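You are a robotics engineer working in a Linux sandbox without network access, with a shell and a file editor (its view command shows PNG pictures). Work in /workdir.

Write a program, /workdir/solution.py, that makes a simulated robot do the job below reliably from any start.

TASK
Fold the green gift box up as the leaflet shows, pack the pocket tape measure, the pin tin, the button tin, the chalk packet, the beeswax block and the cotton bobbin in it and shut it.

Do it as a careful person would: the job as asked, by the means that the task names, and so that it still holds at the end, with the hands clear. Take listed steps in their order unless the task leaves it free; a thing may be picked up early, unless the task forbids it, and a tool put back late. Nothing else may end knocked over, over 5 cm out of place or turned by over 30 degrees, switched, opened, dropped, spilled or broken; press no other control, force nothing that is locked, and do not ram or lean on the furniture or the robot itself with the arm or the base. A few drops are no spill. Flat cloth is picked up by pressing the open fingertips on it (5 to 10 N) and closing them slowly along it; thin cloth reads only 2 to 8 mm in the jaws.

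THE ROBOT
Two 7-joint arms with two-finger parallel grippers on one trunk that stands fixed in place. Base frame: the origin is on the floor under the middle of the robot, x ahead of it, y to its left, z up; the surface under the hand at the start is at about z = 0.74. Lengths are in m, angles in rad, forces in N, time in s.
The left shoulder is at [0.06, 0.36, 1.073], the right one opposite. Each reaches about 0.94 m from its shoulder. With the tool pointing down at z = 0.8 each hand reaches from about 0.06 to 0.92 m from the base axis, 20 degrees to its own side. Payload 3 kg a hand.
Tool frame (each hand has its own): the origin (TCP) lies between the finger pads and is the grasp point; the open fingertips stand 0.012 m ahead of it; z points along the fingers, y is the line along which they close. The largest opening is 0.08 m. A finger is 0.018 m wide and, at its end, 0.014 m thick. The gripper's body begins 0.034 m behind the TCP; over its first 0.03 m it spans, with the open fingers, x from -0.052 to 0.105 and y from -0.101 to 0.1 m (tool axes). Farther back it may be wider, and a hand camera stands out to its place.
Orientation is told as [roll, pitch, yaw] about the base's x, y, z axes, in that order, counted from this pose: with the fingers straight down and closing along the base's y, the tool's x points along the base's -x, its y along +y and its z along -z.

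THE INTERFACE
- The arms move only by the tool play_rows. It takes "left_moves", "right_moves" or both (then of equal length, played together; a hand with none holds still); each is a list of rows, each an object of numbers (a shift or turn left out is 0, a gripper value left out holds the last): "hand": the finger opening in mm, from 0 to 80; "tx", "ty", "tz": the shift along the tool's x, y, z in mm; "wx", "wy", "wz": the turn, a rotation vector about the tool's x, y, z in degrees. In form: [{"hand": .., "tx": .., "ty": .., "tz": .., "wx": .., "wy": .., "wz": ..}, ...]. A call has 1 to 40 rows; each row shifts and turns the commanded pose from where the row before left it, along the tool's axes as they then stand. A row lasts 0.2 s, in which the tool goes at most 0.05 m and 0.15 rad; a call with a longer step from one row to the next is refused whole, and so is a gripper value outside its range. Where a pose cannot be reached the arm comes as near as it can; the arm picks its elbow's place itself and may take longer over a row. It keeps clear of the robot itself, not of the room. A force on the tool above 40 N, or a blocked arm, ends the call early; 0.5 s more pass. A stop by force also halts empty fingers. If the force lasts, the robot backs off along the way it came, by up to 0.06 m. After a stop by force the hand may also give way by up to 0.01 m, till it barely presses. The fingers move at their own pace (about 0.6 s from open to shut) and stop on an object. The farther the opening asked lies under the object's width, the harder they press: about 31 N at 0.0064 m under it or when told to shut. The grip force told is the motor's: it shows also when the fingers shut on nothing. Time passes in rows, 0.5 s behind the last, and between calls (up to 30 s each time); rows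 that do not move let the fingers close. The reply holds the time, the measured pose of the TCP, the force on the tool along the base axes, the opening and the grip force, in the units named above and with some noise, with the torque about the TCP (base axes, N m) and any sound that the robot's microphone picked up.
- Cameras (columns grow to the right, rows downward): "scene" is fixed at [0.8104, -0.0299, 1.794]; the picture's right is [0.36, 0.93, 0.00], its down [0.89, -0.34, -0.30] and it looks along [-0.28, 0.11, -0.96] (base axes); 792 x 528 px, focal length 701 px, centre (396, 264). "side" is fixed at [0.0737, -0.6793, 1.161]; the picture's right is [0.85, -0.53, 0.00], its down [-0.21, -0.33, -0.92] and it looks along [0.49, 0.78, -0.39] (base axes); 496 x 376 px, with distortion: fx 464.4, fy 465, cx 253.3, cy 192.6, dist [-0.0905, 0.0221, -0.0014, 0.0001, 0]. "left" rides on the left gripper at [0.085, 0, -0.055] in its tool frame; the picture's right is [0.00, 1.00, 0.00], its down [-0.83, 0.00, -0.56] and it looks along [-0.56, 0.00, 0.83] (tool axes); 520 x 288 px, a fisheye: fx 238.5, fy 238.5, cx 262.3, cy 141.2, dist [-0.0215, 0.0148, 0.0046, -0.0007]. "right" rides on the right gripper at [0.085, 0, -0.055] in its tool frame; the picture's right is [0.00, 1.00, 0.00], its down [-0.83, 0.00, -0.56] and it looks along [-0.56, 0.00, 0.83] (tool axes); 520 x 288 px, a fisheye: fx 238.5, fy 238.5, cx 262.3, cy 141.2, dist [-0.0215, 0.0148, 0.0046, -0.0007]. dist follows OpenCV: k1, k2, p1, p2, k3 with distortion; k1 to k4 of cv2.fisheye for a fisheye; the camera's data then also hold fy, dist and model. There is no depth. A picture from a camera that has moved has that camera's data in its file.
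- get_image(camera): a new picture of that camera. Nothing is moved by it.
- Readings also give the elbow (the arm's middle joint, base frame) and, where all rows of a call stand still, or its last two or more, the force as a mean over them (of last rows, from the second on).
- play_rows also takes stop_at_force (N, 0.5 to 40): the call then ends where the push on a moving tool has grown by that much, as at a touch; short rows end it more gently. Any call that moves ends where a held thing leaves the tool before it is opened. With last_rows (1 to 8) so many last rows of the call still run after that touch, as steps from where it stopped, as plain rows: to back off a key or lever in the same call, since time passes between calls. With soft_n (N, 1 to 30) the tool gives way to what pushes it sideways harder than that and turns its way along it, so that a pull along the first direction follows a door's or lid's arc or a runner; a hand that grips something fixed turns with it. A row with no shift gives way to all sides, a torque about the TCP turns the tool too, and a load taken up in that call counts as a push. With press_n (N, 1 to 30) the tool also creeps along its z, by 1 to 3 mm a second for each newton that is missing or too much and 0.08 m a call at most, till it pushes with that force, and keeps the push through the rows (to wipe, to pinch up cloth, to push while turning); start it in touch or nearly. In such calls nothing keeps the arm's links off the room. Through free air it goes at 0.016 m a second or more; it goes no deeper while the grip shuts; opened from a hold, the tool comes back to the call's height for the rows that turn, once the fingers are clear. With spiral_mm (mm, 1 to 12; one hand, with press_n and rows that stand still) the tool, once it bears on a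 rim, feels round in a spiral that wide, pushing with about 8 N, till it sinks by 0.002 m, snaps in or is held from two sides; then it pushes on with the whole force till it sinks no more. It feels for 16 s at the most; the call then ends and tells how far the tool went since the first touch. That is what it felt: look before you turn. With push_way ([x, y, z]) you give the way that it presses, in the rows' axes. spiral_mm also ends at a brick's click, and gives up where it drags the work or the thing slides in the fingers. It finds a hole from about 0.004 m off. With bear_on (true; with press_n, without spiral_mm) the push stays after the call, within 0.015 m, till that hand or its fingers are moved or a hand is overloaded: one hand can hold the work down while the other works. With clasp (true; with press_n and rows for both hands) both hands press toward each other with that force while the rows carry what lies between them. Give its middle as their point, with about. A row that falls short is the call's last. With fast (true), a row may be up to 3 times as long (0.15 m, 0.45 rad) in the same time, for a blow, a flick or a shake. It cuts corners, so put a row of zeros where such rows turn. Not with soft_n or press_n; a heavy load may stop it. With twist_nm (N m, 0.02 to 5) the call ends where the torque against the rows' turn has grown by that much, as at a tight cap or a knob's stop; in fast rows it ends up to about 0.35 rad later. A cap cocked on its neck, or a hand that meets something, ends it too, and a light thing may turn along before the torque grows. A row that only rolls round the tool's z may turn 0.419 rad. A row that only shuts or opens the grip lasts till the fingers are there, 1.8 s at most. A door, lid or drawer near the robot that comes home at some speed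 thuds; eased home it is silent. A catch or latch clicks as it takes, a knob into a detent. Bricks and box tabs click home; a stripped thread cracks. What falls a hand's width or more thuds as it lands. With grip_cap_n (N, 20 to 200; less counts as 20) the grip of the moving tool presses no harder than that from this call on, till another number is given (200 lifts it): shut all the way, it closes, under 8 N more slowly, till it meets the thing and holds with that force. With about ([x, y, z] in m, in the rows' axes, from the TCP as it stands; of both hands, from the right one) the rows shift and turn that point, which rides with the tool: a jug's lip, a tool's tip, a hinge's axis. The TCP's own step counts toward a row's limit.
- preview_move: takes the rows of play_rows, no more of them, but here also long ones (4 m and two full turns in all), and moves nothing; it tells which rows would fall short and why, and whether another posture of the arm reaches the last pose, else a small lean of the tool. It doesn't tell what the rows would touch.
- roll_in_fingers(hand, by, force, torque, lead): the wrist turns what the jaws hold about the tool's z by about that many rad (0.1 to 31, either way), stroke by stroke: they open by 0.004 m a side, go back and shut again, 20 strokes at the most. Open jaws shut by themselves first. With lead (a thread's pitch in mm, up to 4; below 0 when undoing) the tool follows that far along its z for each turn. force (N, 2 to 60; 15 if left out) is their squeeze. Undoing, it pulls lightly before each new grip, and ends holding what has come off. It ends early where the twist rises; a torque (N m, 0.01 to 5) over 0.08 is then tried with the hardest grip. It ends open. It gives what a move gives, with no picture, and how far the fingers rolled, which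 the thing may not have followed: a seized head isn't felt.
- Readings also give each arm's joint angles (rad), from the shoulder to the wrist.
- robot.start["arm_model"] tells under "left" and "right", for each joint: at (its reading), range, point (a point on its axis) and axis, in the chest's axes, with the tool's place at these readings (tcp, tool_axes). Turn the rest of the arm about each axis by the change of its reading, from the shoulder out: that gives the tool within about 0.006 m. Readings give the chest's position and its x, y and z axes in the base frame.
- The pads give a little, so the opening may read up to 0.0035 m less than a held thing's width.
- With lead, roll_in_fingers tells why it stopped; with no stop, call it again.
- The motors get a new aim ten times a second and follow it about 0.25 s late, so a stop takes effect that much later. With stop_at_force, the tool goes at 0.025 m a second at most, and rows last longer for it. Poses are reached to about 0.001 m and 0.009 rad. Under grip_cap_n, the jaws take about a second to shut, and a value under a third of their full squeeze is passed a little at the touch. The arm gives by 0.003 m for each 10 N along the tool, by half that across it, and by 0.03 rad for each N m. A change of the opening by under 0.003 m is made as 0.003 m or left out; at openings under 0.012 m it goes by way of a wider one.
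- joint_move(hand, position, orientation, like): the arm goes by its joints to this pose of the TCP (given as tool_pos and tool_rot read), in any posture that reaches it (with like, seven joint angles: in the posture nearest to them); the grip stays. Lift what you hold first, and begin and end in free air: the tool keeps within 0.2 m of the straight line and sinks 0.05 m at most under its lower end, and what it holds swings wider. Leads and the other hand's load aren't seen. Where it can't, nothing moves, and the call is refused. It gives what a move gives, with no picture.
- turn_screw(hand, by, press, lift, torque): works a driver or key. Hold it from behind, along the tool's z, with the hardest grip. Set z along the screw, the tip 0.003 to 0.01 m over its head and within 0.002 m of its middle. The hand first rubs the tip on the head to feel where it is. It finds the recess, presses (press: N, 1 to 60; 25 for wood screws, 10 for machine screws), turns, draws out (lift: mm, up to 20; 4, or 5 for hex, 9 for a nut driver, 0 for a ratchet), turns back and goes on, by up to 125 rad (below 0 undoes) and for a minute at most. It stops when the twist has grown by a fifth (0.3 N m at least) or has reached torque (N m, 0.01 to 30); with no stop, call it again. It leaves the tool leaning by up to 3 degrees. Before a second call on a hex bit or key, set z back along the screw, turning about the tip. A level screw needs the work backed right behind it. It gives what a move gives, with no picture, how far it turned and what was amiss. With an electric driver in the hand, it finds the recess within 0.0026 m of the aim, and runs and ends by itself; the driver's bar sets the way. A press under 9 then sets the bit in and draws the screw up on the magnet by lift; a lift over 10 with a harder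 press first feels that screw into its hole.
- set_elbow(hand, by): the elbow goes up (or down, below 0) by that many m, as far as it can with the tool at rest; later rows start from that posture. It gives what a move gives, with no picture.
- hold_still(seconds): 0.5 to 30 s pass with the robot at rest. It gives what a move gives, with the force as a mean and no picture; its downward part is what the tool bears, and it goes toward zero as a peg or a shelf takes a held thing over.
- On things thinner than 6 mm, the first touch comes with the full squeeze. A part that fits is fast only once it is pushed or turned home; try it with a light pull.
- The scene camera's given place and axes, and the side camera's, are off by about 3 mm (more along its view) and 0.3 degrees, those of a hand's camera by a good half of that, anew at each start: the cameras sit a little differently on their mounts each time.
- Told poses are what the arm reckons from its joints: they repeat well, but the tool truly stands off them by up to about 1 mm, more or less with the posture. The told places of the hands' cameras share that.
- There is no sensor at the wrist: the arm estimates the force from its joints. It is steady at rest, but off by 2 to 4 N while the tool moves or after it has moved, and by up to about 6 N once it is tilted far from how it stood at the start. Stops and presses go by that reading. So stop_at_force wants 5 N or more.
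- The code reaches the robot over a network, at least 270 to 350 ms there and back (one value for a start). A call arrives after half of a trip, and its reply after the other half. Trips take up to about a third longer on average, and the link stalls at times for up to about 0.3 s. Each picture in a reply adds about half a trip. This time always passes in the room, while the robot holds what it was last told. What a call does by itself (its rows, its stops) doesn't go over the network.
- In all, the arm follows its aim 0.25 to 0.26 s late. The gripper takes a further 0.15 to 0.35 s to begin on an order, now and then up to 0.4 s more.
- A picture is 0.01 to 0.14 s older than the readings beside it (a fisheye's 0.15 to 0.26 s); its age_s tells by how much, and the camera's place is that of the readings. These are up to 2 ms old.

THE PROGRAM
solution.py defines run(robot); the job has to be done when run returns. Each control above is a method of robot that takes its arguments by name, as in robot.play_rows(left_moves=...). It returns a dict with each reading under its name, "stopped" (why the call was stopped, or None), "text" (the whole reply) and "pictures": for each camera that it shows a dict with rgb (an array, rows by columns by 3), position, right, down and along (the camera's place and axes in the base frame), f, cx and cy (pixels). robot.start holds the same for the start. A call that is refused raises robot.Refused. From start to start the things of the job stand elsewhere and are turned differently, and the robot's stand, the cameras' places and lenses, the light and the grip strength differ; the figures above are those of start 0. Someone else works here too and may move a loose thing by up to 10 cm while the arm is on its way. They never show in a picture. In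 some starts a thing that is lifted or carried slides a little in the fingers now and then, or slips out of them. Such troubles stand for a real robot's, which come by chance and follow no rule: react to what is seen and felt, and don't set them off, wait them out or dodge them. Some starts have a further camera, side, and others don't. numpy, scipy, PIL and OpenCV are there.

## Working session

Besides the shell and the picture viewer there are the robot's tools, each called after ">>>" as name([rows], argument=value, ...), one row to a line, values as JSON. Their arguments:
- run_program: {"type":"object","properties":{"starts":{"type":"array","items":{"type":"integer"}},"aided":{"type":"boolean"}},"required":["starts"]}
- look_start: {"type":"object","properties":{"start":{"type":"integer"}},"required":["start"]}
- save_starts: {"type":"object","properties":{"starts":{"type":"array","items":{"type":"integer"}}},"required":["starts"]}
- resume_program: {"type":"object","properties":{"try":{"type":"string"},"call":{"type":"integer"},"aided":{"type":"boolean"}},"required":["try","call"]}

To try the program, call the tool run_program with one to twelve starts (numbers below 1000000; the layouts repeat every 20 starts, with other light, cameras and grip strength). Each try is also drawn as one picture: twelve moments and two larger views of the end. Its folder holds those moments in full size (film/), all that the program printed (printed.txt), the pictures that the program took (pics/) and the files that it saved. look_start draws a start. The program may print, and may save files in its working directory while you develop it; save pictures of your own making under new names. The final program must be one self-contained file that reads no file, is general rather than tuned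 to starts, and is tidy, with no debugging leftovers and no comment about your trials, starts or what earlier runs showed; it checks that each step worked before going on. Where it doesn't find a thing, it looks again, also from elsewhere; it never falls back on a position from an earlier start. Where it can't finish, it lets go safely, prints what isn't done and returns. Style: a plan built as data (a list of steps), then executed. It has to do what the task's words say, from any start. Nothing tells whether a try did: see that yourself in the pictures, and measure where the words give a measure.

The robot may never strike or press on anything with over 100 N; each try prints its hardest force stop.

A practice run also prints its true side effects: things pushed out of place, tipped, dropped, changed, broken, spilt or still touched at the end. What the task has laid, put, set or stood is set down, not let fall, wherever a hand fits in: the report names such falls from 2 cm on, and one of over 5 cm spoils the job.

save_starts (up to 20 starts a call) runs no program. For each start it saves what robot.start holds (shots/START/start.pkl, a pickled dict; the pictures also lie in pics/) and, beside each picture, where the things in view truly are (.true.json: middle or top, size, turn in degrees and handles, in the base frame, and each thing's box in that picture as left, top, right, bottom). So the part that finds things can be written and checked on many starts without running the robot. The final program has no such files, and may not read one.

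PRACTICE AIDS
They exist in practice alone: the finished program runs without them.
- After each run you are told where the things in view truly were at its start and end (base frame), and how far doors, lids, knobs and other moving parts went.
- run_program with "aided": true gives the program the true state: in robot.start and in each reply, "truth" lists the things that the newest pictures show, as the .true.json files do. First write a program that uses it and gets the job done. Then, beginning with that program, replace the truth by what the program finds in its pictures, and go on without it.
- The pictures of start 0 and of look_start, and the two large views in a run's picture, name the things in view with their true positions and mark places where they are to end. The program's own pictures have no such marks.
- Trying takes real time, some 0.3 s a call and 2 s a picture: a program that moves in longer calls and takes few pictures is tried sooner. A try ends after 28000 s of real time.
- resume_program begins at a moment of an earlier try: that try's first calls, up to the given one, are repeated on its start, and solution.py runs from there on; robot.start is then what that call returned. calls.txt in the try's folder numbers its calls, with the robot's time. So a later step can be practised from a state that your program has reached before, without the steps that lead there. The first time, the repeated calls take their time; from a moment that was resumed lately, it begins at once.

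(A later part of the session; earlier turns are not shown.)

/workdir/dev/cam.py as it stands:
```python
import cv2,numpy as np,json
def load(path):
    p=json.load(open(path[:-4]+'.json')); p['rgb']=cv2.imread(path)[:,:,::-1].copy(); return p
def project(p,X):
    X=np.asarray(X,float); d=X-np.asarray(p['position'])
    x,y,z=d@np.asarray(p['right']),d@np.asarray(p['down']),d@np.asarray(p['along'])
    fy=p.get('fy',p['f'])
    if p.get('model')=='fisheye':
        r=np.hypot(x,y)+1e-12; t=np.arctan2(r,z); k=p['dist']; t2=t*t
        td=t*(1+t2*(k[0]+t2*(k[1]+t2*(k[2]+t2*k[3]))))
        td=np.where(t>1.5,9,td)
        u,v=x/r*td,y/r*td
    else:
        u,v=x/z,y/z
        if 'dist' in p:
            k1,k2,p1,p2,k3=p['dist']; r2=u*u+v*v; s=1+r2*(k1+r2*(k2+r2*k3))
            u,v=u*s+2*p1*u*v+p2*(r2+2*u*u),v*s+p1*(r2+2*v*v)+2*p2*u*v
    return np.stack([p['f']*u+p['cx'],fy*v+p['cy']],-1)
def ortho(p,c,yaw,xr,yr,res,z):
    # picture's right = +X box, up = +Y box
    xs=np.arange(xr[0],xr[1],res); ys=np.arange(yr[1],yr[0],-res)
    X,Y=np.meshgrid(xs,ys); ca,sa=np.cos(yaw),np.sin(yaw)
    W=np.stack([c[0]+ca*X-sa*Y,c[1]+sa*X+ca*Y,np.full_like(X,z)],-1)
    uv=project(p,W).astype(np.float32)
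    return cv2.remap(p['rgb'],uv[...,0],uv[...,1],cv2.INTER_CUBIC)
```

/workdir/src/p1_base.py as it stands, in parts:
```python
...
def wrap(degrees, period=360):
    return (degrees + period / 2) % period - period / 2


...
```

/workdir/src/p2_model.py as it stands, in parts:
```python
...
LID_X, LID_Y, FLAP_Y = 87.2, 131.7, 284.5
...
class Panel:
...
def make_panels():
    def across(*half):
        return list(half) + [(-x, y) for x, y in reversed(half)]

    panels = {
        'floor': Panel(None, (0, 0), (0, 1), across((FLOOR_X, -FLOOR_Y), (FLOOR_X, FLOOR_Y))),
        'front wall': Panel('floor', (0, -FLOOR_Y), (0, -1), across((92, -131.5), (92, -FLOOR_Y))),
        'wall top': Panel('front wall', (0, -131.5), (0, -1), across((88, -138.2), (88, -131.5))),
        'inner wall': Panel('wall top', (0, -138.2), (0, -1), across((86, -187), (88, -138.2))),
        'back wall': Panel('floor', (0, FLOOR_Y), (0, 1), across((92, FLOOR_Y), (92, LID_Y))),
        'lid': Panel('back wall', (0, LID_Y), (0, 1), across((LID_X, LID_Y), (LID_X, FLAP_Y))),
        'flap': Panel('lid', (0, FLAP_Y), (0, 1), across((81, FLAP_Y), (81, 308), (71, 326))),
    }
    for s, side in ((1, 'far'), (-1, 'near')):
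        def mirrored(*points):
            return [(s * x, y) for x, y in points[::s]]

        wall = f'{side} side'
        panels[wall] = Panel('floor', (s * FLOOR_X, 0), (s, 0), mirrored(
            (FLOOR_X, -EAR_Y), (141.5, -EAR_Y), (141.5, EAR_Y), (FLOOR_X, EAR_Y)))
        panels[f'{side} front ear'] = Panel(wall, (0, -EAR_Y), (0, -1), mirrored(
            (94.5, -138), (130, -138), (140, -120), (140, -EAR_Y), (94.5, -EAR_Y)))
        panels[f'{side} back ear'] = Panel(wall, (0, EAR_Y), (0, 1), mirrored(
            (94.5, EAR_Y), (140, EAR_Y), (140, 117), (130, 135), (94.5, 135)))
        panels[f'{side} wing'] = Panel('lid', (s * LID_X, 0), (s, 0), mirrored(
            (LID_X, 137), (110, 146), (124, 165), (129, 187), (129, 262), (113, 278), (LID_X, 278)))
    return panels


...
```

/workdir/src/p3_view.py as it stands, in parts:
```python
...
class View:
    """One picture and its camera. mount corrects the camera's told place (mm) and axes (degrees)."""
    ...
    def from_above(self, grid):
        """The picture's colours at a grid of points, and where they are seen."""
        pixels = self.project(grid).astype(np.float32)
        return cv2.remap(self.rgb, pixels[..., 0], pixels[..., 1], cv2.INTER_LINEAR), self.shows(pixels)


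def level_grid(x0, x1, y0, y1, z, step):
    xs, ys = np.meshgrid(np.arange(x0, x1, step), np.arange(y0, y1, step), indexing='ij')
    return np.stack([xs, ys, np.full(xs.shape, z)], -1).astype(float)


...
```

```bash
cd /workdir; python - <<'E'
import json,pickle
for s in range(20):
    t=json.load(open(f'shots/{s}/pics/000_scene.true.json'))
    t=t if isinstance(t,list) else t.get('things',t)
    d=pickle.load(open(f'shots/{s}/start.pkl','rb'))
    if s==0: print(t[0],t[1],[x['name'] for x in t])
    o=[]
    for x in t:
        n=x['name']
        if n.startswith('green gift box '): continue
        c=x.get('centre')
        o.append(f"{n.split()[0][:4]}({c[0]*1000:.0f},{c[1]*1000:.0f},{x.get('yaw',0):.0f})")
    print(s,'S' if 'side' in d['pictures'] else '-',' '.join(o), [round(v,2) for v in d['pictures']['scene']['position']])
E
```

```text
{'name': 'green gift box', 'centre': [0.57, 0.203, 0.741], 'size': [0.183, 0.163, 0.003], 'yaw': -6.0, 'tilt': 0, 'foot_top_z': [0.74, 0.743], 'box': [413, 208, 548, 344]} {'name': 'pocket tape measure', 'centre': [0.345, -0.193, 0.749], 'size': [0.05, 0.05, 0.018], 'yaw': 38.0, 'tilt': 0, 'foot_top_z': [0.74, 0.758], 'box': [177, 216, 210, 248]} ['green gift box', 'pocket tape measure', 'green gift box inside', 'pin tin', 'button tin', 'chalk packet', 'beeswax block', 'cotton bobbin', 'green gift box front wall', 'green gift box left front ear', 'green gift box left side', 'green gift box wall top', 'green gift box inner wall', 'green gift box back wall', 'green gift box left back ear', 'green gift box right front ear']
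0 S gree(570,203,-6) pock(345,-193,38) pin(495,-131,-56) butt(384,5,121) chal(639,-226,-10) bees(595,-56,3) cott(477,-17,29) [np.float64(0.81), np.float64(-0.03), np.float64(1.79)]
1 S gree(545,175,32) pock(443,-95,-76) pin(418,-321,5) butt(366,9,-155) chal(590,-114,-116) bees(694,-125,-108) cott(486,-265,166) [np.float64(0.26), np.float64(-0.06), np.float64(1.87)]
2 S gree(576,108,1) pock(693,-276,45) pin(445,-156,139) butt(591,-237,-126) chal(522,-208,-87) bees(703,-94,-169) cott(497,-316,-149) leaf(844,187,-79) [np.float64(0.39), np.float64(-0.31), np.float64(1.75)]
3 S gree(625,158,13) pock(491,-87,-138) pin(487,-184,106) butt(834,-129,-76) chal(720,-155,31) bees(637,-157,89) cott(629,-264,112) leaf(911,253,-83) [np.float64(0.29), np.float64(-0.19), np.float64(2.09)]
4 S gree(505,113,-20) pock(377,-201,-119) pin(681,-375,-20) butt(495,-259,-167) chal(603,-255,-126) bees(451,-399,111) cott(535,-140,131) [np.float64(0.92), np.float64(0.13), np.float64(1.78)]
5 S gree(588,190,-24) pock(598,-141,-120) pin(531,-336,17) butt(805,-175,-117) chal(804,-89,-71) bees(726,11,-131) cott(640,-227,-21) [np.float64(0.89), np.float64(0.09), np.float64(1.84)]
6 S gree(466,37,12) pock(600,-256,162) pin(304,-157,-22) butt(350,-270,56) chal(502,-253,55) bees(417,-348,55) cott(514,-385,59) leaf(759,191,-79) [np.float64(0.31), np.float64(-0.12), np.float64(1.79)]
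7 S gree(569,38,1) pock(498,-224,-35) pin(685,-320,176) butt(643,-215,-112) chal(756,-197,-85) bees(773,-332,100) cott(772,-104,-104) [np.float64(0.83), np.float64(0.07), np.float64(1.75)]
8 S gree(390,113,7) pock(475,-134,127) pin(318,-180,-145) butt(539,-347,169) chal(567,-261,-68) bees(568,-111,-63) cott(379,-286,94) [np.float64(0.13), np.float64(-0.14), np.float64(1.74)]
9 S gree(563,165,25) pock(691,-119,-133) pin(457,-47,125) butt(612,-179,175) chal(463,-325,-7) bees(490,-180,165) cott(816,-227,-116) [np.float64(0.81), np.float64(0.4), np.float64(2.11)]
10 S gree(541,230,-50) pock(407,-94,-110) pin(464,-187,-94) butt(603,-43,-29) chal(648,33,9) bees(530,-216,-94) cott(616,-239,-122) [np.float64(0.42), np.float64(0.28), np.float64(1.86)]
11 S gree(501,95,2) pock(587,-342,-22) pin(530,-190,149) butt(464,-265,-102) chal(452,-161,87) bees(666,-98,93) cott(708,-276,39) [np.float64(0.36), np.float64(-0.3), np.float64(1.74)]
12 S gree(486,119,23) pock(473,-342,171) pin(543,-194,56) butt(700,-93,-128) chal(332,-248,45) bees(586,-337,-23) cott(407,-249,-127) leaf(898,53,-75) [np.float64(0.4), np.float64(-0.13), np.float64(1.85)]
13 S gree(602,271,30) pock(636,-77,81) pin(776,-123,25) butt(561,-7,72) chal(719,41,-55) bees(819,-48,16) cott(691,-160,-66) [np.float64(0.89), np.float64(0.28), np.float64(1.83)]
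14 S gree(477,194,17) pock(490,-76,9) pin(363,-185,-119) butt(372,-80,-42) chal(455,-274,79) bees(541,-203,-65) cott(579,-101,-93) [np.float64(0.01), np.float64(-0.13), np.float64(2.06)]
15 S gree(637,104,8) pock(667,-346,-119) pin(560,-366,78) butt(505,-202,118) chal(435,-337,167) bees(651,-173,-89) cott(714,-271,-9) leaf(905,130,-84) [np.float64(0.13), np.float64(-0.02), np.float64(1.78)]
16 S gree(509,208,19) pock(350,-23,-114) pin(459,-241,-135) butt(349,-130,118) chal(636,-178,127) bees(524,-93,-106) cott(442,-161,69) leaf(771,280,-83) [np.float64(0.34), np.float64(-0.05), np.float64(1.82)]
17 S gree(465,271,-9) pock(713,-113,-101) pin(597,62,-83) butt(535,-146,-107) chal(636,-50,-146) bees(721,155,-69) cott(683,24,108) [np.float64(0.13), np.float64(-0.02), np.float64(2.04)]
18 S gree(569,183,12) pock(439,-10,-156) pin(516,-93,19) butt(626,-182,-162) chal(621,-295,-127) bees(589,-87,72) cott(709,-197,-154) [np.float64(0.5), np.float64(0.24), np.float64(2.16)]
19 S gree(464,167,8) pock(726,-172,46) pin(515,-174,45) butt(433,-128,-39) chal(510,-272,18) bees(638,-265,69) cott(624,-60,124) [np.float64(0.3), np.float64(-0.17), np.float64(1.8)]
```

```bash
cd /workdir; python - <<'E'
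import cv2,numpy as np
rows=[]
for s in (16,17):
    a=cv2.imread(f'shots/{s}/pics/000_scene.png'); l=cv2.imread(f'shots/{s}/pics/000_left.png'); r=cv2.imread(f'shots/{s}/pics/000_right.png')
    H=max(a.shape[0],l.shape[0]+r.shape[0]); W=a.shape[1]+max(l.shape[1],r.shape[1]); im=np.zeros((H,1400,3),np.uint8)
    im[:a.shape[0],:a.shape[1]]=a; im[:l.shape[0],a.shape[1]:a.shape[1]+l.shape[1]]=l; im[l.shape[0]:l.shape[0]+r.shape[0],a.shape[1]:a.shape[1]+r.shape[1]]=r
    rows.append(im)
cv2.imwrite('tmp/a.jpg',np.vstack(rows))
E
cat tmp/maps.py; cat tmp/f.py; head -c 1500 runs/060_start11/calls.txt
```

```text
import sys; sys.path.insert(0,'dev')
from cam import *
out=[]
for s in range(20):
    p=load(f'shots/{s}/pics/000_scene.png')
    im=ortho(p,[0,0],-np.pi/2,(-0.75,0.5),(0.15,1.1),0.0032,0.74).copy()
    f=lambda x,y:(int((0.75-y)/0.0032),int((1.1-x)/0.0032))
    for x in (0.3,0.5,0.7,0.9): cv2.line(im,f(x,0.75),f(x,-0.5),(255,255,0),1)
    for y in (-0.2,0,0.2,0.4): cv2.line(im,f(0.15,y),f(1.1,y),(255,255,0) if y else (255,0,0),1)
    cv2.putText(im,str(s),(5,25),0,0.8,(255,0,0),2); out.append(im)
cv2.imwrite('tmp/a.jpg',np.vstack([np.hstack(out[i:i+5]) for i in range(0,20,5)])[:,:,::-1])
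import sys,glob,cv2,numpy as np
run=sorted(glob.glob('/workdir/runs/%s*'%sys.argv[1]))[-1]
fs=sorted(glob.glob(run+'/film/*.png')); ims=[]
for k in sys.argv[2:]:
    im=cv2.imread(fs[int(k)]); im=cv2.resize(im,(760,int(im.shape[0]*760/im.shape[1]))); cv2.putText(im,fs[int(k)].split('/')[-1][:-4],(5,20),0,0.6,(0,0,255),2); ims.append(im)
if len(ims)%2: ims.append(ims[0]*0)
cv2.imwrite('/workdir/tmp/a.jpg',np.vstack([np.hstack(ims[i:i+2]) for i in range(0,len(ims),2)]))
1 3.3 s play_rows
2 6.7 s play_rows
3 8.1 s play_rows
4 10.7 s play_rows
5 11.9 s play_rows
6 16.4 s play_rows
7 19.8 s play_rows
8 22.8 s play_rows
9 25.0 s play_rows
10 27.8 s play_rows
11 30.2 s play_rows
12 34.3 s play_rows
13 37.7 s play_rows
14 40.7 s play_rows
15 42.9 s play_rows
16 45.7 s play_rows
17 48.7 s play_rows
18 50.3 s play_rows
19 51.5 s play_rows
20 52.9 s play_rows
21 54.3 s play_rows
22 56.8 s play_rows
23 58.0 s play_rows
24 60.4 s play_rows
25 61.4 s play_rows
26 63.2 s play_rows
27 65.8 s play_rows
28 67.8 s play_rows
29 69.8 s play_rows
30 71.6 s play_rows
31 74.4 s play_rows
32 78.0 s play_rows
33 79.0 s play_rows
34 80.8 s play_rows
35 83.4 s play_rows
36 85.4 s play_rows
37 87.4 s play_rows
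38 89.2 s play_rows
39 92.0 s play_rows
40 92.3 s get_image
41 94.7 s play_rows
42 96.5 s play_rows
43 100.1 s play_rows
44 106.9 s hold_still
45 109.8 s play_rows
46 113.3 s play_rows
47 115.3 s play_rows
48 118.9 s play_rows
49 125.7 s hold_still
50 128.5 s play_rows
51 131.9 s play_rows
52 133.7 s play_rows
53 138.3 s play_rows
54 143.2 s hold_still
55 145.6 s play_rows
56 147.8 s play_rows
57 152.4 s play_rows
58 157.2 s hold_still
59 159.6 s play_rows
60 159.9 s get_image
61 162.1 s play_rows
62 165.3 s play_rows
63 167.9 s play_rows
64 171.5 s play_rows
65 175.7 s play_rows
66 177.1 s play_rows
67 179.1 s play_rows
68 180.7 s play_rows
69 182.3 s play_rows
70 183.8 s play_rows
71 185.0 s play_rows
72 187.0 s play_rows
73 189.0 s play_rows
74 190.6 s play_r
```

View /workdir/tmp/a.jpg

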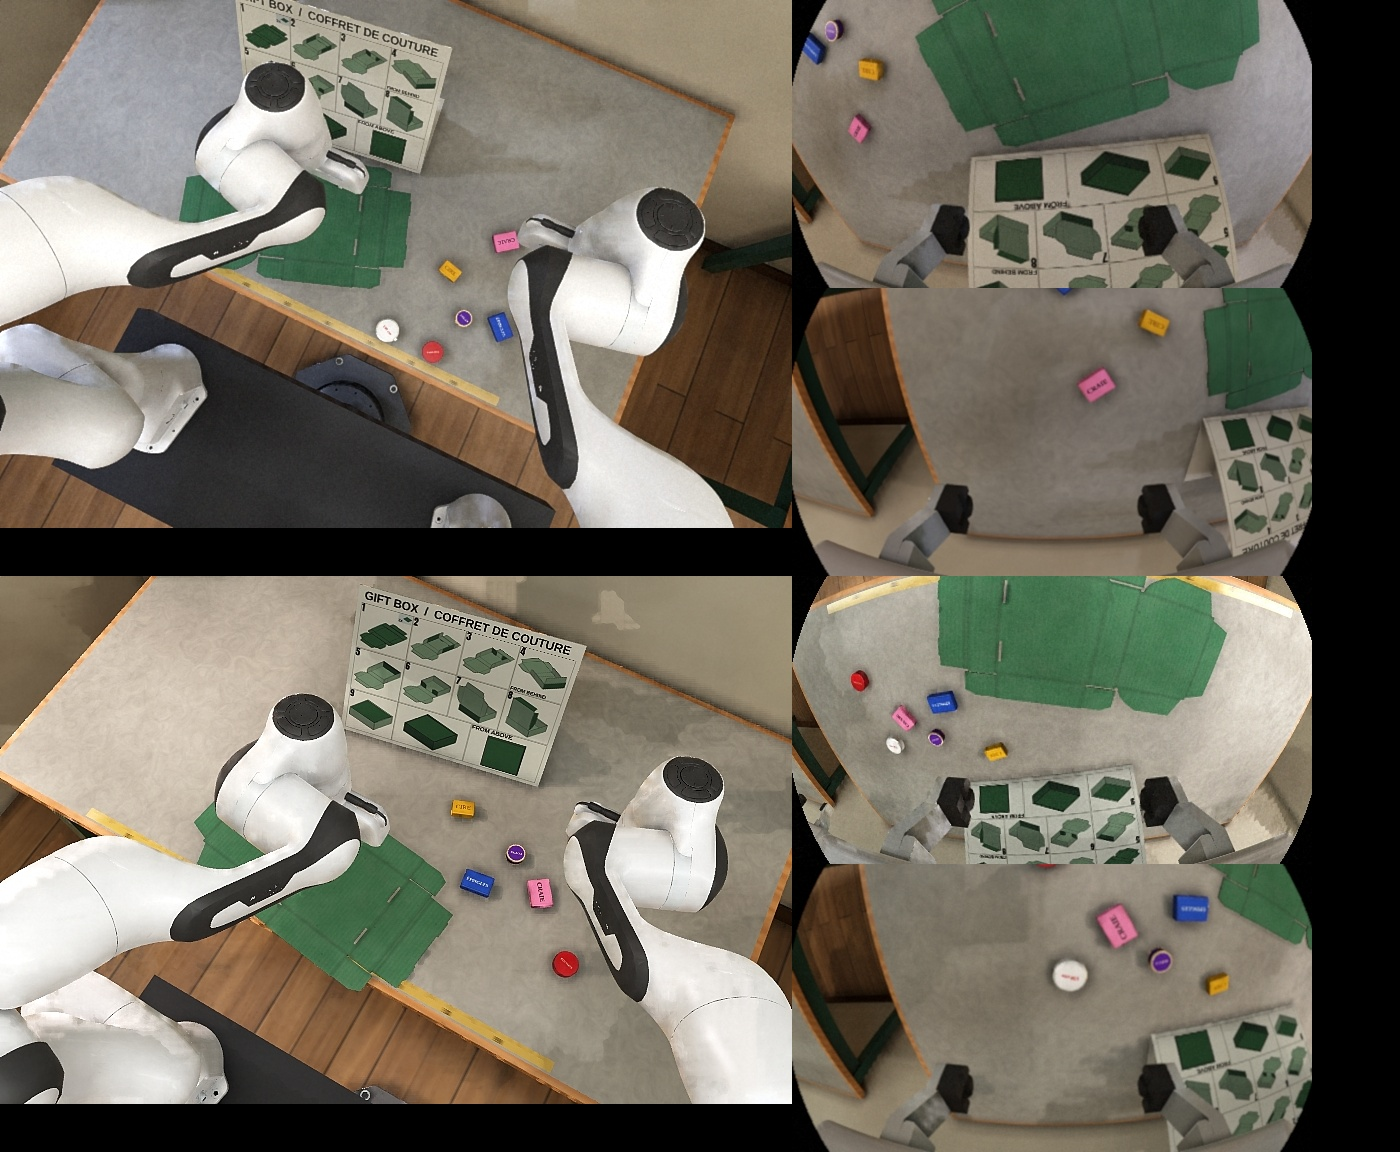

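```bash
cd /workdir; python - <<'E'
import re
s=open('src/p2_model.py').read()
s=s.replace("(LID_X, 137), (110, 146), (124, 165), (129, 187), (129, 262), (113, 278), (LID_X, 278)))","(LID_X, 137.5), (108, 148), (122, 166), (129, 190), (129, 262), (LID_X, 278)))")
s=s.replace("across((81, FLAP_Y), (81, 308), (71, 326))","across((81, FLAP_Y), (78.5, 308), (71, 326))")
open('src/p2_model.py','w').write(s)
E
cat > tmp/t2.py <<'E'
import sys,json,pickle,time
exec(''.join(open(f'src/{f}.py').read() for f in('p1_base','p2_model','p3_view')))
N=['pocket tape measure','pin tin','button tin','chalk packet','beeswax block','cotton bobbin']
cols=[]
for s in range(20):
    st=pickle.load(open(f'shots/{s}/start.pkl','rb')); t=json.load(open(f'shots/{s}/pics/000_scene.true.json')); t=t if isinstance(t,list) else t.get('things',t)
    v=View(st['pictures']['right']); col=[]
    for n in N:
        x=next(q for q in t if q['name']==n); c=np.array(x['centre'])*1000
        g=level_grid(c[0]-50,c[0]+50,c[1]-50,c[1]+50,x['foot_top_z'][1]*1000,0.7)
        col.append(v.from_above(g)[0][:140,:140])
    cols.append(np.vstack(col))
im=np.vstack([np.hstack(cols[:10]),np.hstack(cols[10:])])
cv2.imwrite('tmp/a.jpg',np.clip(im,0,255).astype(np.uint8)[:,:,::-1])
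E
python tmp/t2.py
```

```text
(no output)
```

View /workdir/tmp/a.jpg

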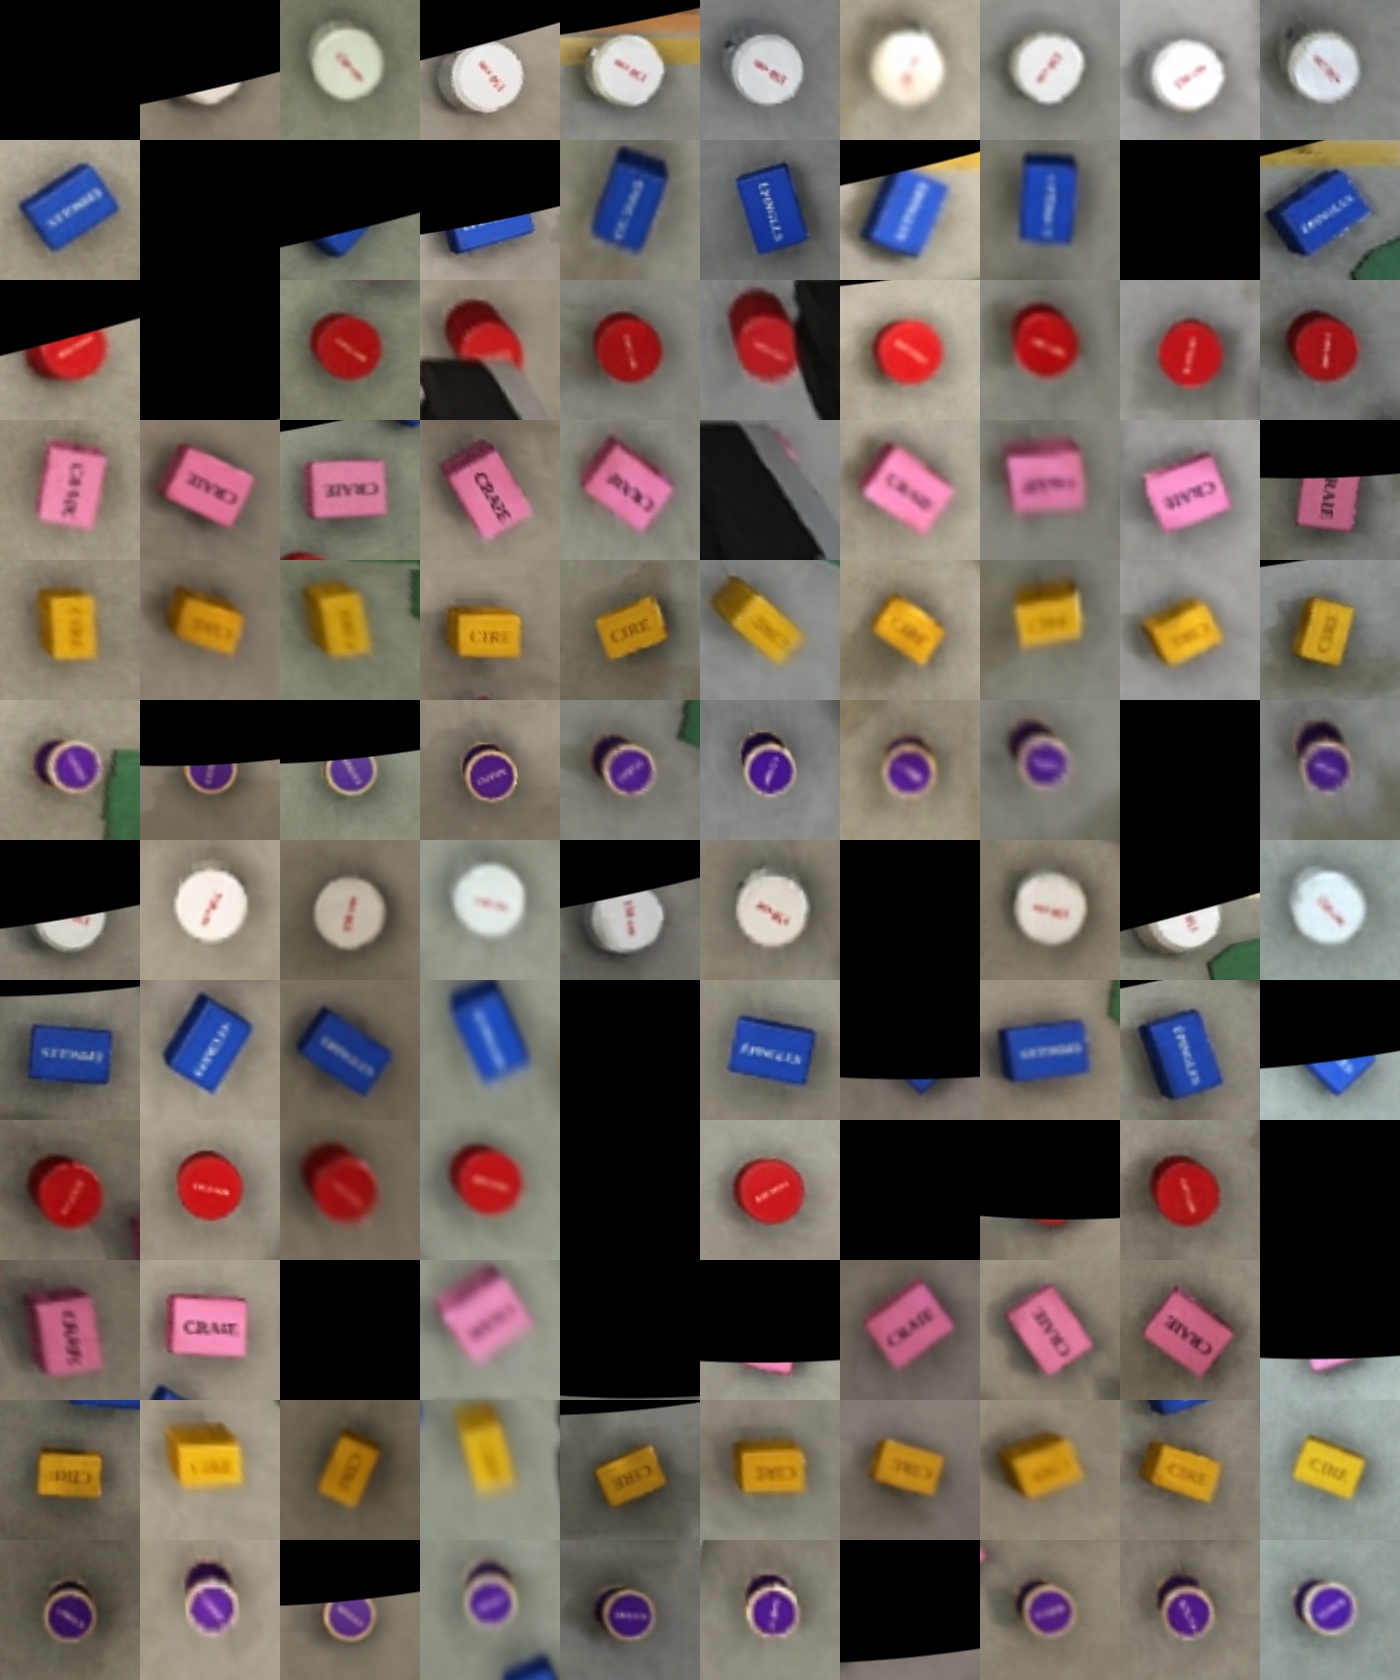

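```bash
cd /workdir; grep -l "drag" dev/*.py; cat dev/e22.py | head -40; cat runs/030_start19/printed.txt | head -20; cat runs/029_start0/printed.txt | head; cat runs/060_start11/printed.txt | head -40; python - <<'E'
import pickle
d=pickle.load(open('shots/0/start.pkl','rb')); print(d['text'][:1500]); print([k for k in d]); print({k:(v if k!='rgb' else v.shape) for k,v in d['pictures']['left'].items()})
E
```

```text
dev/e13.py
dev/e14.py
dev/e5.py
def unclamp(b,h): up(b,h,0.012,0.004); up(b,h,0.08)
def run(robot):
    b=Bot(robot); B=box(b)
    path(b,'right',[(B.P(-100,-150,200),O(90))])
    clampf(b,B,'left',0,50,w=80,N=26)
    flap(b,'right','right side',(91.5,-55),(1,0),50,0,62)
    flap(b,'right','left side',(-91.5,-55),(-1,0),50,0,62)
    unclamp(b,'left'); clamp(b,box(b),'left',152,N=24)
    flap(b,'right','left side',(-91.5,0),(-1,0),50,22,150)
    flap(b,'right','right side',(91.5,0),(1,0),50,22,143)
    ear(b,'right',1,-1,top=160); ear(b,'right',-1,-1)
    path(b,'right',[(box(b).P(0,-250,200),O(0))]); b.pic('side')
4.5 [ a-0 z1 F7,3] [9 a6 z8 F3,-3] [25 a12 z21 F7,-5] [45 a28 z35 F7,-4] [65 a52 z43 F6,0] [90 a82 z46 F4,2] REST40.3 [135 a123 z45 F-6,14] REST48.1 [160 a144 z28 F7,14] [175 a154 z21 F4,20] [182 a161 z17 F4,22] REST88.0 box[467, 167, 741]y9t0 LFE
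!! ['right hand out of reach, approached as far as the arm can: row 12 (row 12: the arm would meet the other arm; short by 0.015 m and 0.052 rad)']
6.0 [ a0 z2 F8,3] [9 a4 z8 F5,0] [25 a0 z23 F-1,0] box[574, 203, 741]y-5t0
press right [1.0, -1.0, 15.0] [0.1, -0.1, 3.4] 2.4 
broken B91 L34 f53 w92 s89 s89 [-1, 1, 0] [-1, -1, 16] [0.0, 0.0, 2.0]
Roff B91 L34 f53 w92 e90 s89 [-1, 0, 0] [0, 0, -1] [0.0, 0.0, 1.0]
68 B91 L67 f53 w92 s89 s89 [-1, 0, 1] [0, 0, -1] [-0.0, -5.0, 1.0]
open B88 L68 f53 w92 e89 s89 s89 [0, 0, 2] [0, 0, -1] [-0.0, -13.0, 1.0]
back B91 L62 w92 e90 s89 s89 [-2, 0, 0] [1, 0, 0] [-2.0, -18.0, 1.0]
(52, 32) B85 L71 f74 w92 e89 s89 [-1, -1, -2] [-1, -3, 0] [-2.0, -15.0, 1.0]
(65, 31) B86 L73 f77 w92 e89 s89 [-2, 0, -1] [0, -2, 2] [-1.0, -10.0, 1.0]
(80, 29.5) B86 L74 f80 w92 e89 s89 [-1, 1, -1] [0, -3, -1] [-2.0, -4.0, 1.0]
(95, 28) B86 L75 f88 w92 e89 s89 [-1, 1, -1] [-1, -2, 1] [-2.0, -1.0, 1.0]
(108, 26) B85 L75 f97 w92 e89 s89 [-1, 2, -2] [1, -4, 0] [-2.0, -1.0, 1.0]
(72, 24) B86 L77 f96 w92 e89 s89 [-1, 3, -1] [-1, -3, -2] [-2.0, 0.0, 1.0]
(76, 20.5) B87 L81 f95 w91 e89 s89 [-1, 4, 0] [1, -4, 0] [-2.0, 0.0, 1.0]
Rback B86 L81 f92 w91 e89 s89 s89 [0, 1, 0] [1, -1, -2] [-2.0, -2.0, 1.0]
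80 B86 L84 f92 w91 e89 s89 s89 [-1, 2, 1] [0, -1, -1] [-2.0, -3.0, 1.0]
85 B87 L88 f90 w91 e89 s89 s89 [-1, 2, 1] [0, -2, -2] [-2.0, -3.0, 1.0]
90 B87 L93 f87 w91 e89 s89 s89 [-1, 2, 1] [0, -1, 0] [-2.0, -3.0, 1.0]
92 B87 L94 f86 w91 e90 s89 s89 [-2, 1, 2] [0, -1, 0] [-2.0, -3.0, 1.0]
held B87 L94 f86 w91 e89 s90 s90 [-2, 1, 1] [0, -1, 0] [-2.0, -3.0, 1.0]
up B87 L94 f86 w91 e89 s90 s90 [-1, -1, 0] [-1, -2, 0] [-2.0, -3.0, 1.0]
end B87 L94 f86 w91 e89 s90 s90 [0, 0, 0] [0, -1, -2] [-2.0, -3.0, 1.0]
time: 0.0
left_tool_pos: [0.5082, 0.1541, 1.024]
left_tool_rot: [0.0, 0.0, 0.0]
left_force: [0.0, 0.0, 0.0]
left_wrist_torque: [0.0, 0.0, 0.0]
left_grip_width: 0.0799
left_grasp_force: 0.1
left_joint angles: [0.34, -0.106, 0.089, 2.321, 0.012, 0.925, 0.421]
left_elbow: [0.1031, 0.3368, 1.396]
right_tool_pos: [0.5097, -0.3087, 1.0423]
right_tool_rot: [0.0, 0.0, 0.0]
right_force: [0.0, 0.0, 0.0]
right_wrist_torque: [0.0, 0.0, 0.0]
right_grip_width: 0.0799
right_grasp_force: 0.1
right_joint angles: [0.037, -0.25, 0.075, 2.424, 0.023, 0.967, 0.098]
right_elbow: [0.061, -0.354, 1.3999]
chest position: [-0.0, 0.0001, 1.0731]
chest axes: [[1.0, -0.0004, 0.0], [0.0004, 1.0, 0.0], [0.0, 0.0, 1.0]]
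['stopped', 'text', 'time', 'left_tool_pos', 'left_tool_rot', 'left_force', 'left_wrist_torque', 'left_grip_width', 'left_grasp_force', 'left_joint angles', 'left_elbow', 'right_tool_pos', 'right_tool_rot', 'right_force', 'right_wrist_torque', 'right_grip_width', 'right_grasp_force', 'right_joint angles', 'right_elbow', 'chest position', 'chest axes', 'pictures', 'arm_model']
{'position': array([0.4234, 0.1546, 1.0786]), 'right': array([2.e-04, 1.e+00, 9.e-04]), 'down': array([ 8.274e-01, -7.000e-04,  5.617e-01]), 'along': array([ 5.617e-01,  6.000e-04, -8.274e-01]), 'f': 238.5, 'cx': 262.3, 'cy': 141.2, 'fy': 238.5, 'dist': array([-0.0215,  0.0148,  0.0046, -0.0007]), 'model': 'fisheye', 'age_s': 0.191, 'rgb': (288, 520, 3)}
```

```bash
cd /workdir; cat dev/e13.py dev/e14.py | head -50; grep -h -i "drag" runs/0[012]*/printed.txt | head -20
```

```text
def side(b,B,s):
    h,g=('left','right') if s>0 else ('right','left'); nm='right side' if s>0 else 'left side'
    clamp(b,B,g,-155*s); show(b,B,'clamp',[g])
    psi=-90*s   # tool y = s*X (outward)
    def log(t=''):
        r=b.last; f=B.R.T@r[h+'_force']; c=T(r,'')
        return f"[{t} a{ang(r,nm):.1f} w{r[h+'_grip_width']*1000:.1f} g{r[h+'_grasp_force']:.0f} F{f[0]:.0f},{f[2]:.0f} b{np.round(B.inv(c['centre'])[:2]).astype(int).tolist()}{c['yaw']:.0f}]"
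    def pose(d,z,w,ro): return B.tip(s*(91.5-d),40*s,z,O(psi,0,-s*ro),(0,-(w/2+14),12))
    w=52; d=10
    path(b,h,[(*pose(d,120,w,0),w)])
    z=press(b,h,lambda z:pose(d,z,w,0),24); o=[log('p')]; c=w-3
    while b.last[h+'_grasp_force']<6 and c>30:
        c-=3; b.play({h:[pose(d,z,c+1,0)]*2},{h:c}); o.append(log())
    w=b.last[h+'_grip_width']*1000
    for ro in (17,33):
        path(b,h,[pose(d,z,w,r) for r in np.arange(ro-16,ro+1,2)]); o.append(log(ro))
        if b.last[h+'_grasp_force']<5 and ro<30:
            c-=3; jaws(b,h,c); o.append(log())
    path(b,h,[pose(d,z,w,r) for r in (28,23,18,13)]); o.append(log('back'))
    b.play({h:[pose(d,z,w+6,13)]*2},{h:c+9}); 
    path(b,h,[pose(d,12,w+6,13)],v=0.005); o.append(log('rel')); print(*o)
    W=60; R=O(psi,-20*s)
    def sweep(a,extra=0):
        ex,ez=edge(a); pre=np.interp(a,[40,80],[2.5,0])-extra
        if a<90: x,z=ex-pre,max(5,ez-np.interp(a,[17,40],[9,12]))
        else: x,z=edge(a,np.interp(a,[90,120],[38,40]))
        return B.tip(s*(91.5+x),-30*s,z,R,(9,W/2,12))
    p=sweep(17,8); path(b,h,[(b.cmd[h][0]+[0,0,0.02],b.cmd[h][1],W),(p[0]+[0,0,0.03],p[1]),p]); o=[log('pre')]
    cur=17; path(b,h,[sweep(17)],v=0.003); o.append(log(17))
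    for t in (30,45,65,90,120,135,147):
        path(b,h,[sweep(a) for a in np.linspace(cur,t,int((t-cur)/4)+2)[1:]]); cur=t; o.append(log(t))
    path(b,h,[sweep(a) for a in range(140,89,-10)]+[sweep(80,6)]); o.append(log('back'))
    print(*o,jq(b,h),jq(b,g))
    up(b,h,0.12); up(b,g,0.012,0.003); up(b,g,0.11); show(b,B,'done',[])
def run(robot):
    b=Bot(robot); b.pic('scene'); b.last={**b.last,'truth':b.picr['truth']}
    B=box(b); h='left'
    pose=lambda z:B.tip(0,30,z,O(0))
    path(b,h,[(*pose(100),80)]); z=press(b,h,pose,12)
    B=Box([0.52,0.17],0); path(b,h,[pose(z)],v=0.01,w=0.04); up(b,h,0.012,0.003); up(b,h,0.15); show(b,B,'dragged',[])
    path(b,h,[(B.P(0,250,200),O(-90))]); b.pic('scene'); b.last={**b.last,'truth':b.picr['truth']}
    print([t['name'][15:] for t in b.last['truth']])
    side(b,box(b),1)
    side(b,box(b),-1)
    b.pic('side')
def run(robot):
    b=Bot(robot); see(b); h='left'
    for tgt,N,v in (((0.55,0.14),12,0.003),((0.52,0.17),20,0.006)):
        B=box(b)
        pose=lambda z:B.tip(0,30,z,O(0))
drag L[-149.7,382.5,12.3]F[-2,6,8]w0 box[576, 108, 741]y1t0 
drag L[1.0,56.7,15.1]F[-1,-6,13]w0 box[578, 114, 741]y0t0 
drag L[1.7,51.7,15.3]F[-3,5,17]w0 box[579, 110, 741]y1t0 
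dragged box[537, 146, 742]y-1t0 
dragged L[1.8,28.3,15.2]F[2,-3,9]w80 box[558, 125, 741]y0t0 
dragged L[3.5,27.0,15.0]F[5,-5,15]w80 box[529, 149, 741]y0t0 
```

```bash
cd /workdir; cat > tmp/t3.py <<'E'
import sys,json,pickle,time
exec(''.join(open(f'src/{f}.py').read() for f in('p1_base','p2_model','p3_view')))
N=['pocket tape measure','pin tin','button tin','chalk packet','beeswax block','cotton bobbin']
S={n:[] for n in N}; G=[]
for s in range(20):
  st=pickle.load(open(f'shots/{s}/start.pkl','rb')); t=json.load(open(f'shots/{s}/pics/000_scene.true.json')); t=t if isinstance(t,list) else t.get('things',t)
  for cam in ('right','left'):
    v=View(st['pictures'][cam]); rgb=v.rgb[v.free>0]; grey=np.median(rgb[(np.ptp(rgb,axis=1)<0.25*rgb.max(1))&(rgb.max(1)>60)],0); G.append(grey)
    v.rgb=v.rgb/grey.astype(np.float32)
    for n in N:
        x=next(q for q in t if q['name']==n); c=np.array(x['centre'])*1000
        g=level_grid(c[0]-10,c[0]+10,c[1]-10,c[1]+10,x['foot_top_z'][1]*1000,1); im,ok=v.from_above(g)
        if ok.all() and c[0]-v.eye[0]<300 and abs(c[1]-v.eye[1])<300: S[n].append(cv2.cvtColor(np.median(im,(0,1))[None,None].astype(np.float32),cv2.COLOR_RGB2HSV)[0,0])
for n in N:
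    a=np.array(S[n]); 
    if n[0:2]=='bu': a[:,0]=wrap(a[:,0])
    print(n,len(a),*[np.round(np.percentile(a,p,axis=0),2) for p in (0,10,50,90,100)])
print(np.round(np.percentile(G,[0,50,100],axis=0)))
# table edge colours
for s in (4,6,17,18,9):
    st=pickle.load(open(f'shots/{s}/start.pkl','rb')); v=View(st['pictures']['scene']); rgb=v.rgb[v.free>0]; grey=np.median(rgb[(np.ptp(rgb,axis=1)<0.25*rgb.max(1))&(rgb.max(1)>60)],0)
    v.rgb=v.rgb/grey.astype(np.float32); im,ok=v.from_above(level_grid(200,480,-100,-90,740,4)); h=cv2.cvtColor(im.mean(1)[None].astype(np.float32),cv2.COLOR_RGB2HSV)[0]
    k=[i for i in range(len(h)) if h[i,1]>0.25]; k=k[-14:]
    print(s,' '.join(f'{200+4*i}:{h[i,0]:.0f},{h[i,1]:.2f},{h[i,2]:.1f}' for i in k))
E
python tmp/t3.py
```

```text
pocket tape measure 22 [2.1848e+02 3.0000e-02 1.4600e+00] [2.2904e+02 4.0000e-02 1.5800e+00] [2.3974e+02 7.0000e-02 1.7100e+00] [2.7452e+02 1.3000e-01 1.9300e+00] [2.9967e+02 1.5000e-01 2.1700e+00]
pin tin 14 [224.78   0.71   1.25] [225.38   0.73   1.26] [226.16   0.8    1.35] [226.48   0.82   1.57] [226.89   0.83   1.58]
button tin 16 [-3.02  0.81  1.18] [-2.68  0.83  1.21] [-1.72  0.87  1.31] [-0.84  0.89  1.39] [-0.55  0.89  1.41]
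chalk packet 16 [311.91   0.36   1.3 ] [314.28   0.37   1.33] [319.84   0.41   1.42] [326.36   0.46   1.53] [329.38   0.46   1.58]
beeswax block 22 [39.97  0.82  1.29] [41.63  0.83  1.32] [43.16  0.86  1.45] [44.36  0.88  1.56] [46.1   0.91  1.73]
cotton bobbin 15 [261.1    0.61   0.87] [261.58   0.67   0.96] [262.8    0.75   1.12] [264.41   0.8    1.2 ] [266.71   0.83   1.22]
[[101.  98.  88.]
 [138. 139. 124.]
 [171. 168. 162.]]
4 320:29,0.40,0.7 324:28,0.41,0.8 328:27,0.43,0.8 332:28,0.56,0.8 336:28,0.50,1.3 340:28,0.60,1.2 344:28,0.48,1.2 352:44,0.46,1.2 356:44,0.55,1.2 360:44,0.59,1.2 364:44,0.58,1.2 368:43,0.46,1.2
6 424:148,0.43,0.7 428:149,0.43,0.7 432:148,0.43,0.7 436:148,0.43,0.7 440:150,0.42,0.7 444:151,0.42,0.7 448:149,0.43,0.7 452:150,0.43,0.7 456:148,0.43,0.6 460:147,0.42,0.6 464:147,0.43,0.6 468:148,0.43,0.6 472:148,0.43,0.6 476:149,0.42,0.6
17 324:27,0.52,0.5 328:28,0.52,0.5 332:26,0.52,0.5 336:26,0.60,0.5 340:26,0.67,0.6 344:28,0.47,1.1 348:30,0.51,1.1 352:30,0.50,1.2 356:30,0.28,1.0 364:42,0.56,0.8 368:41,0.62,0.8 372:44,0.52,1.1 376:44,0.55,1.1 380:44,0.31,1.0
18 364:29,0.45,1.0 368:28,0.47,0.9 372:28,0.46,1.0 376:28,0.45,1.0 380:28,0.46,1.0 384:28,0.63,0.9 388:28,0.52,1.2 392:29,0.50,1.3 396:29,0.32,1.3 404:43,0.29,1.2 408:41,0.36,1.2 412:43,0.33,1.4 416:43,0.38,1.3 420:43,0.25,1.3
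9 356:26,0.40,0.8 360:24,0.39,0.8 364:25,0.40,0.8 368:26,0.40,0.8 372:26,0.42,0.8 376:27,0.52,0.9 380:27,0.48,1.3 384:27,0.51,1.3 388:27,0.39,1.3 396:43,0.30,1.3 400:46,0.44,1.4 404:46,0.45,1.4 408:46,0.44,1.4 412:45,0.35,1.4
```

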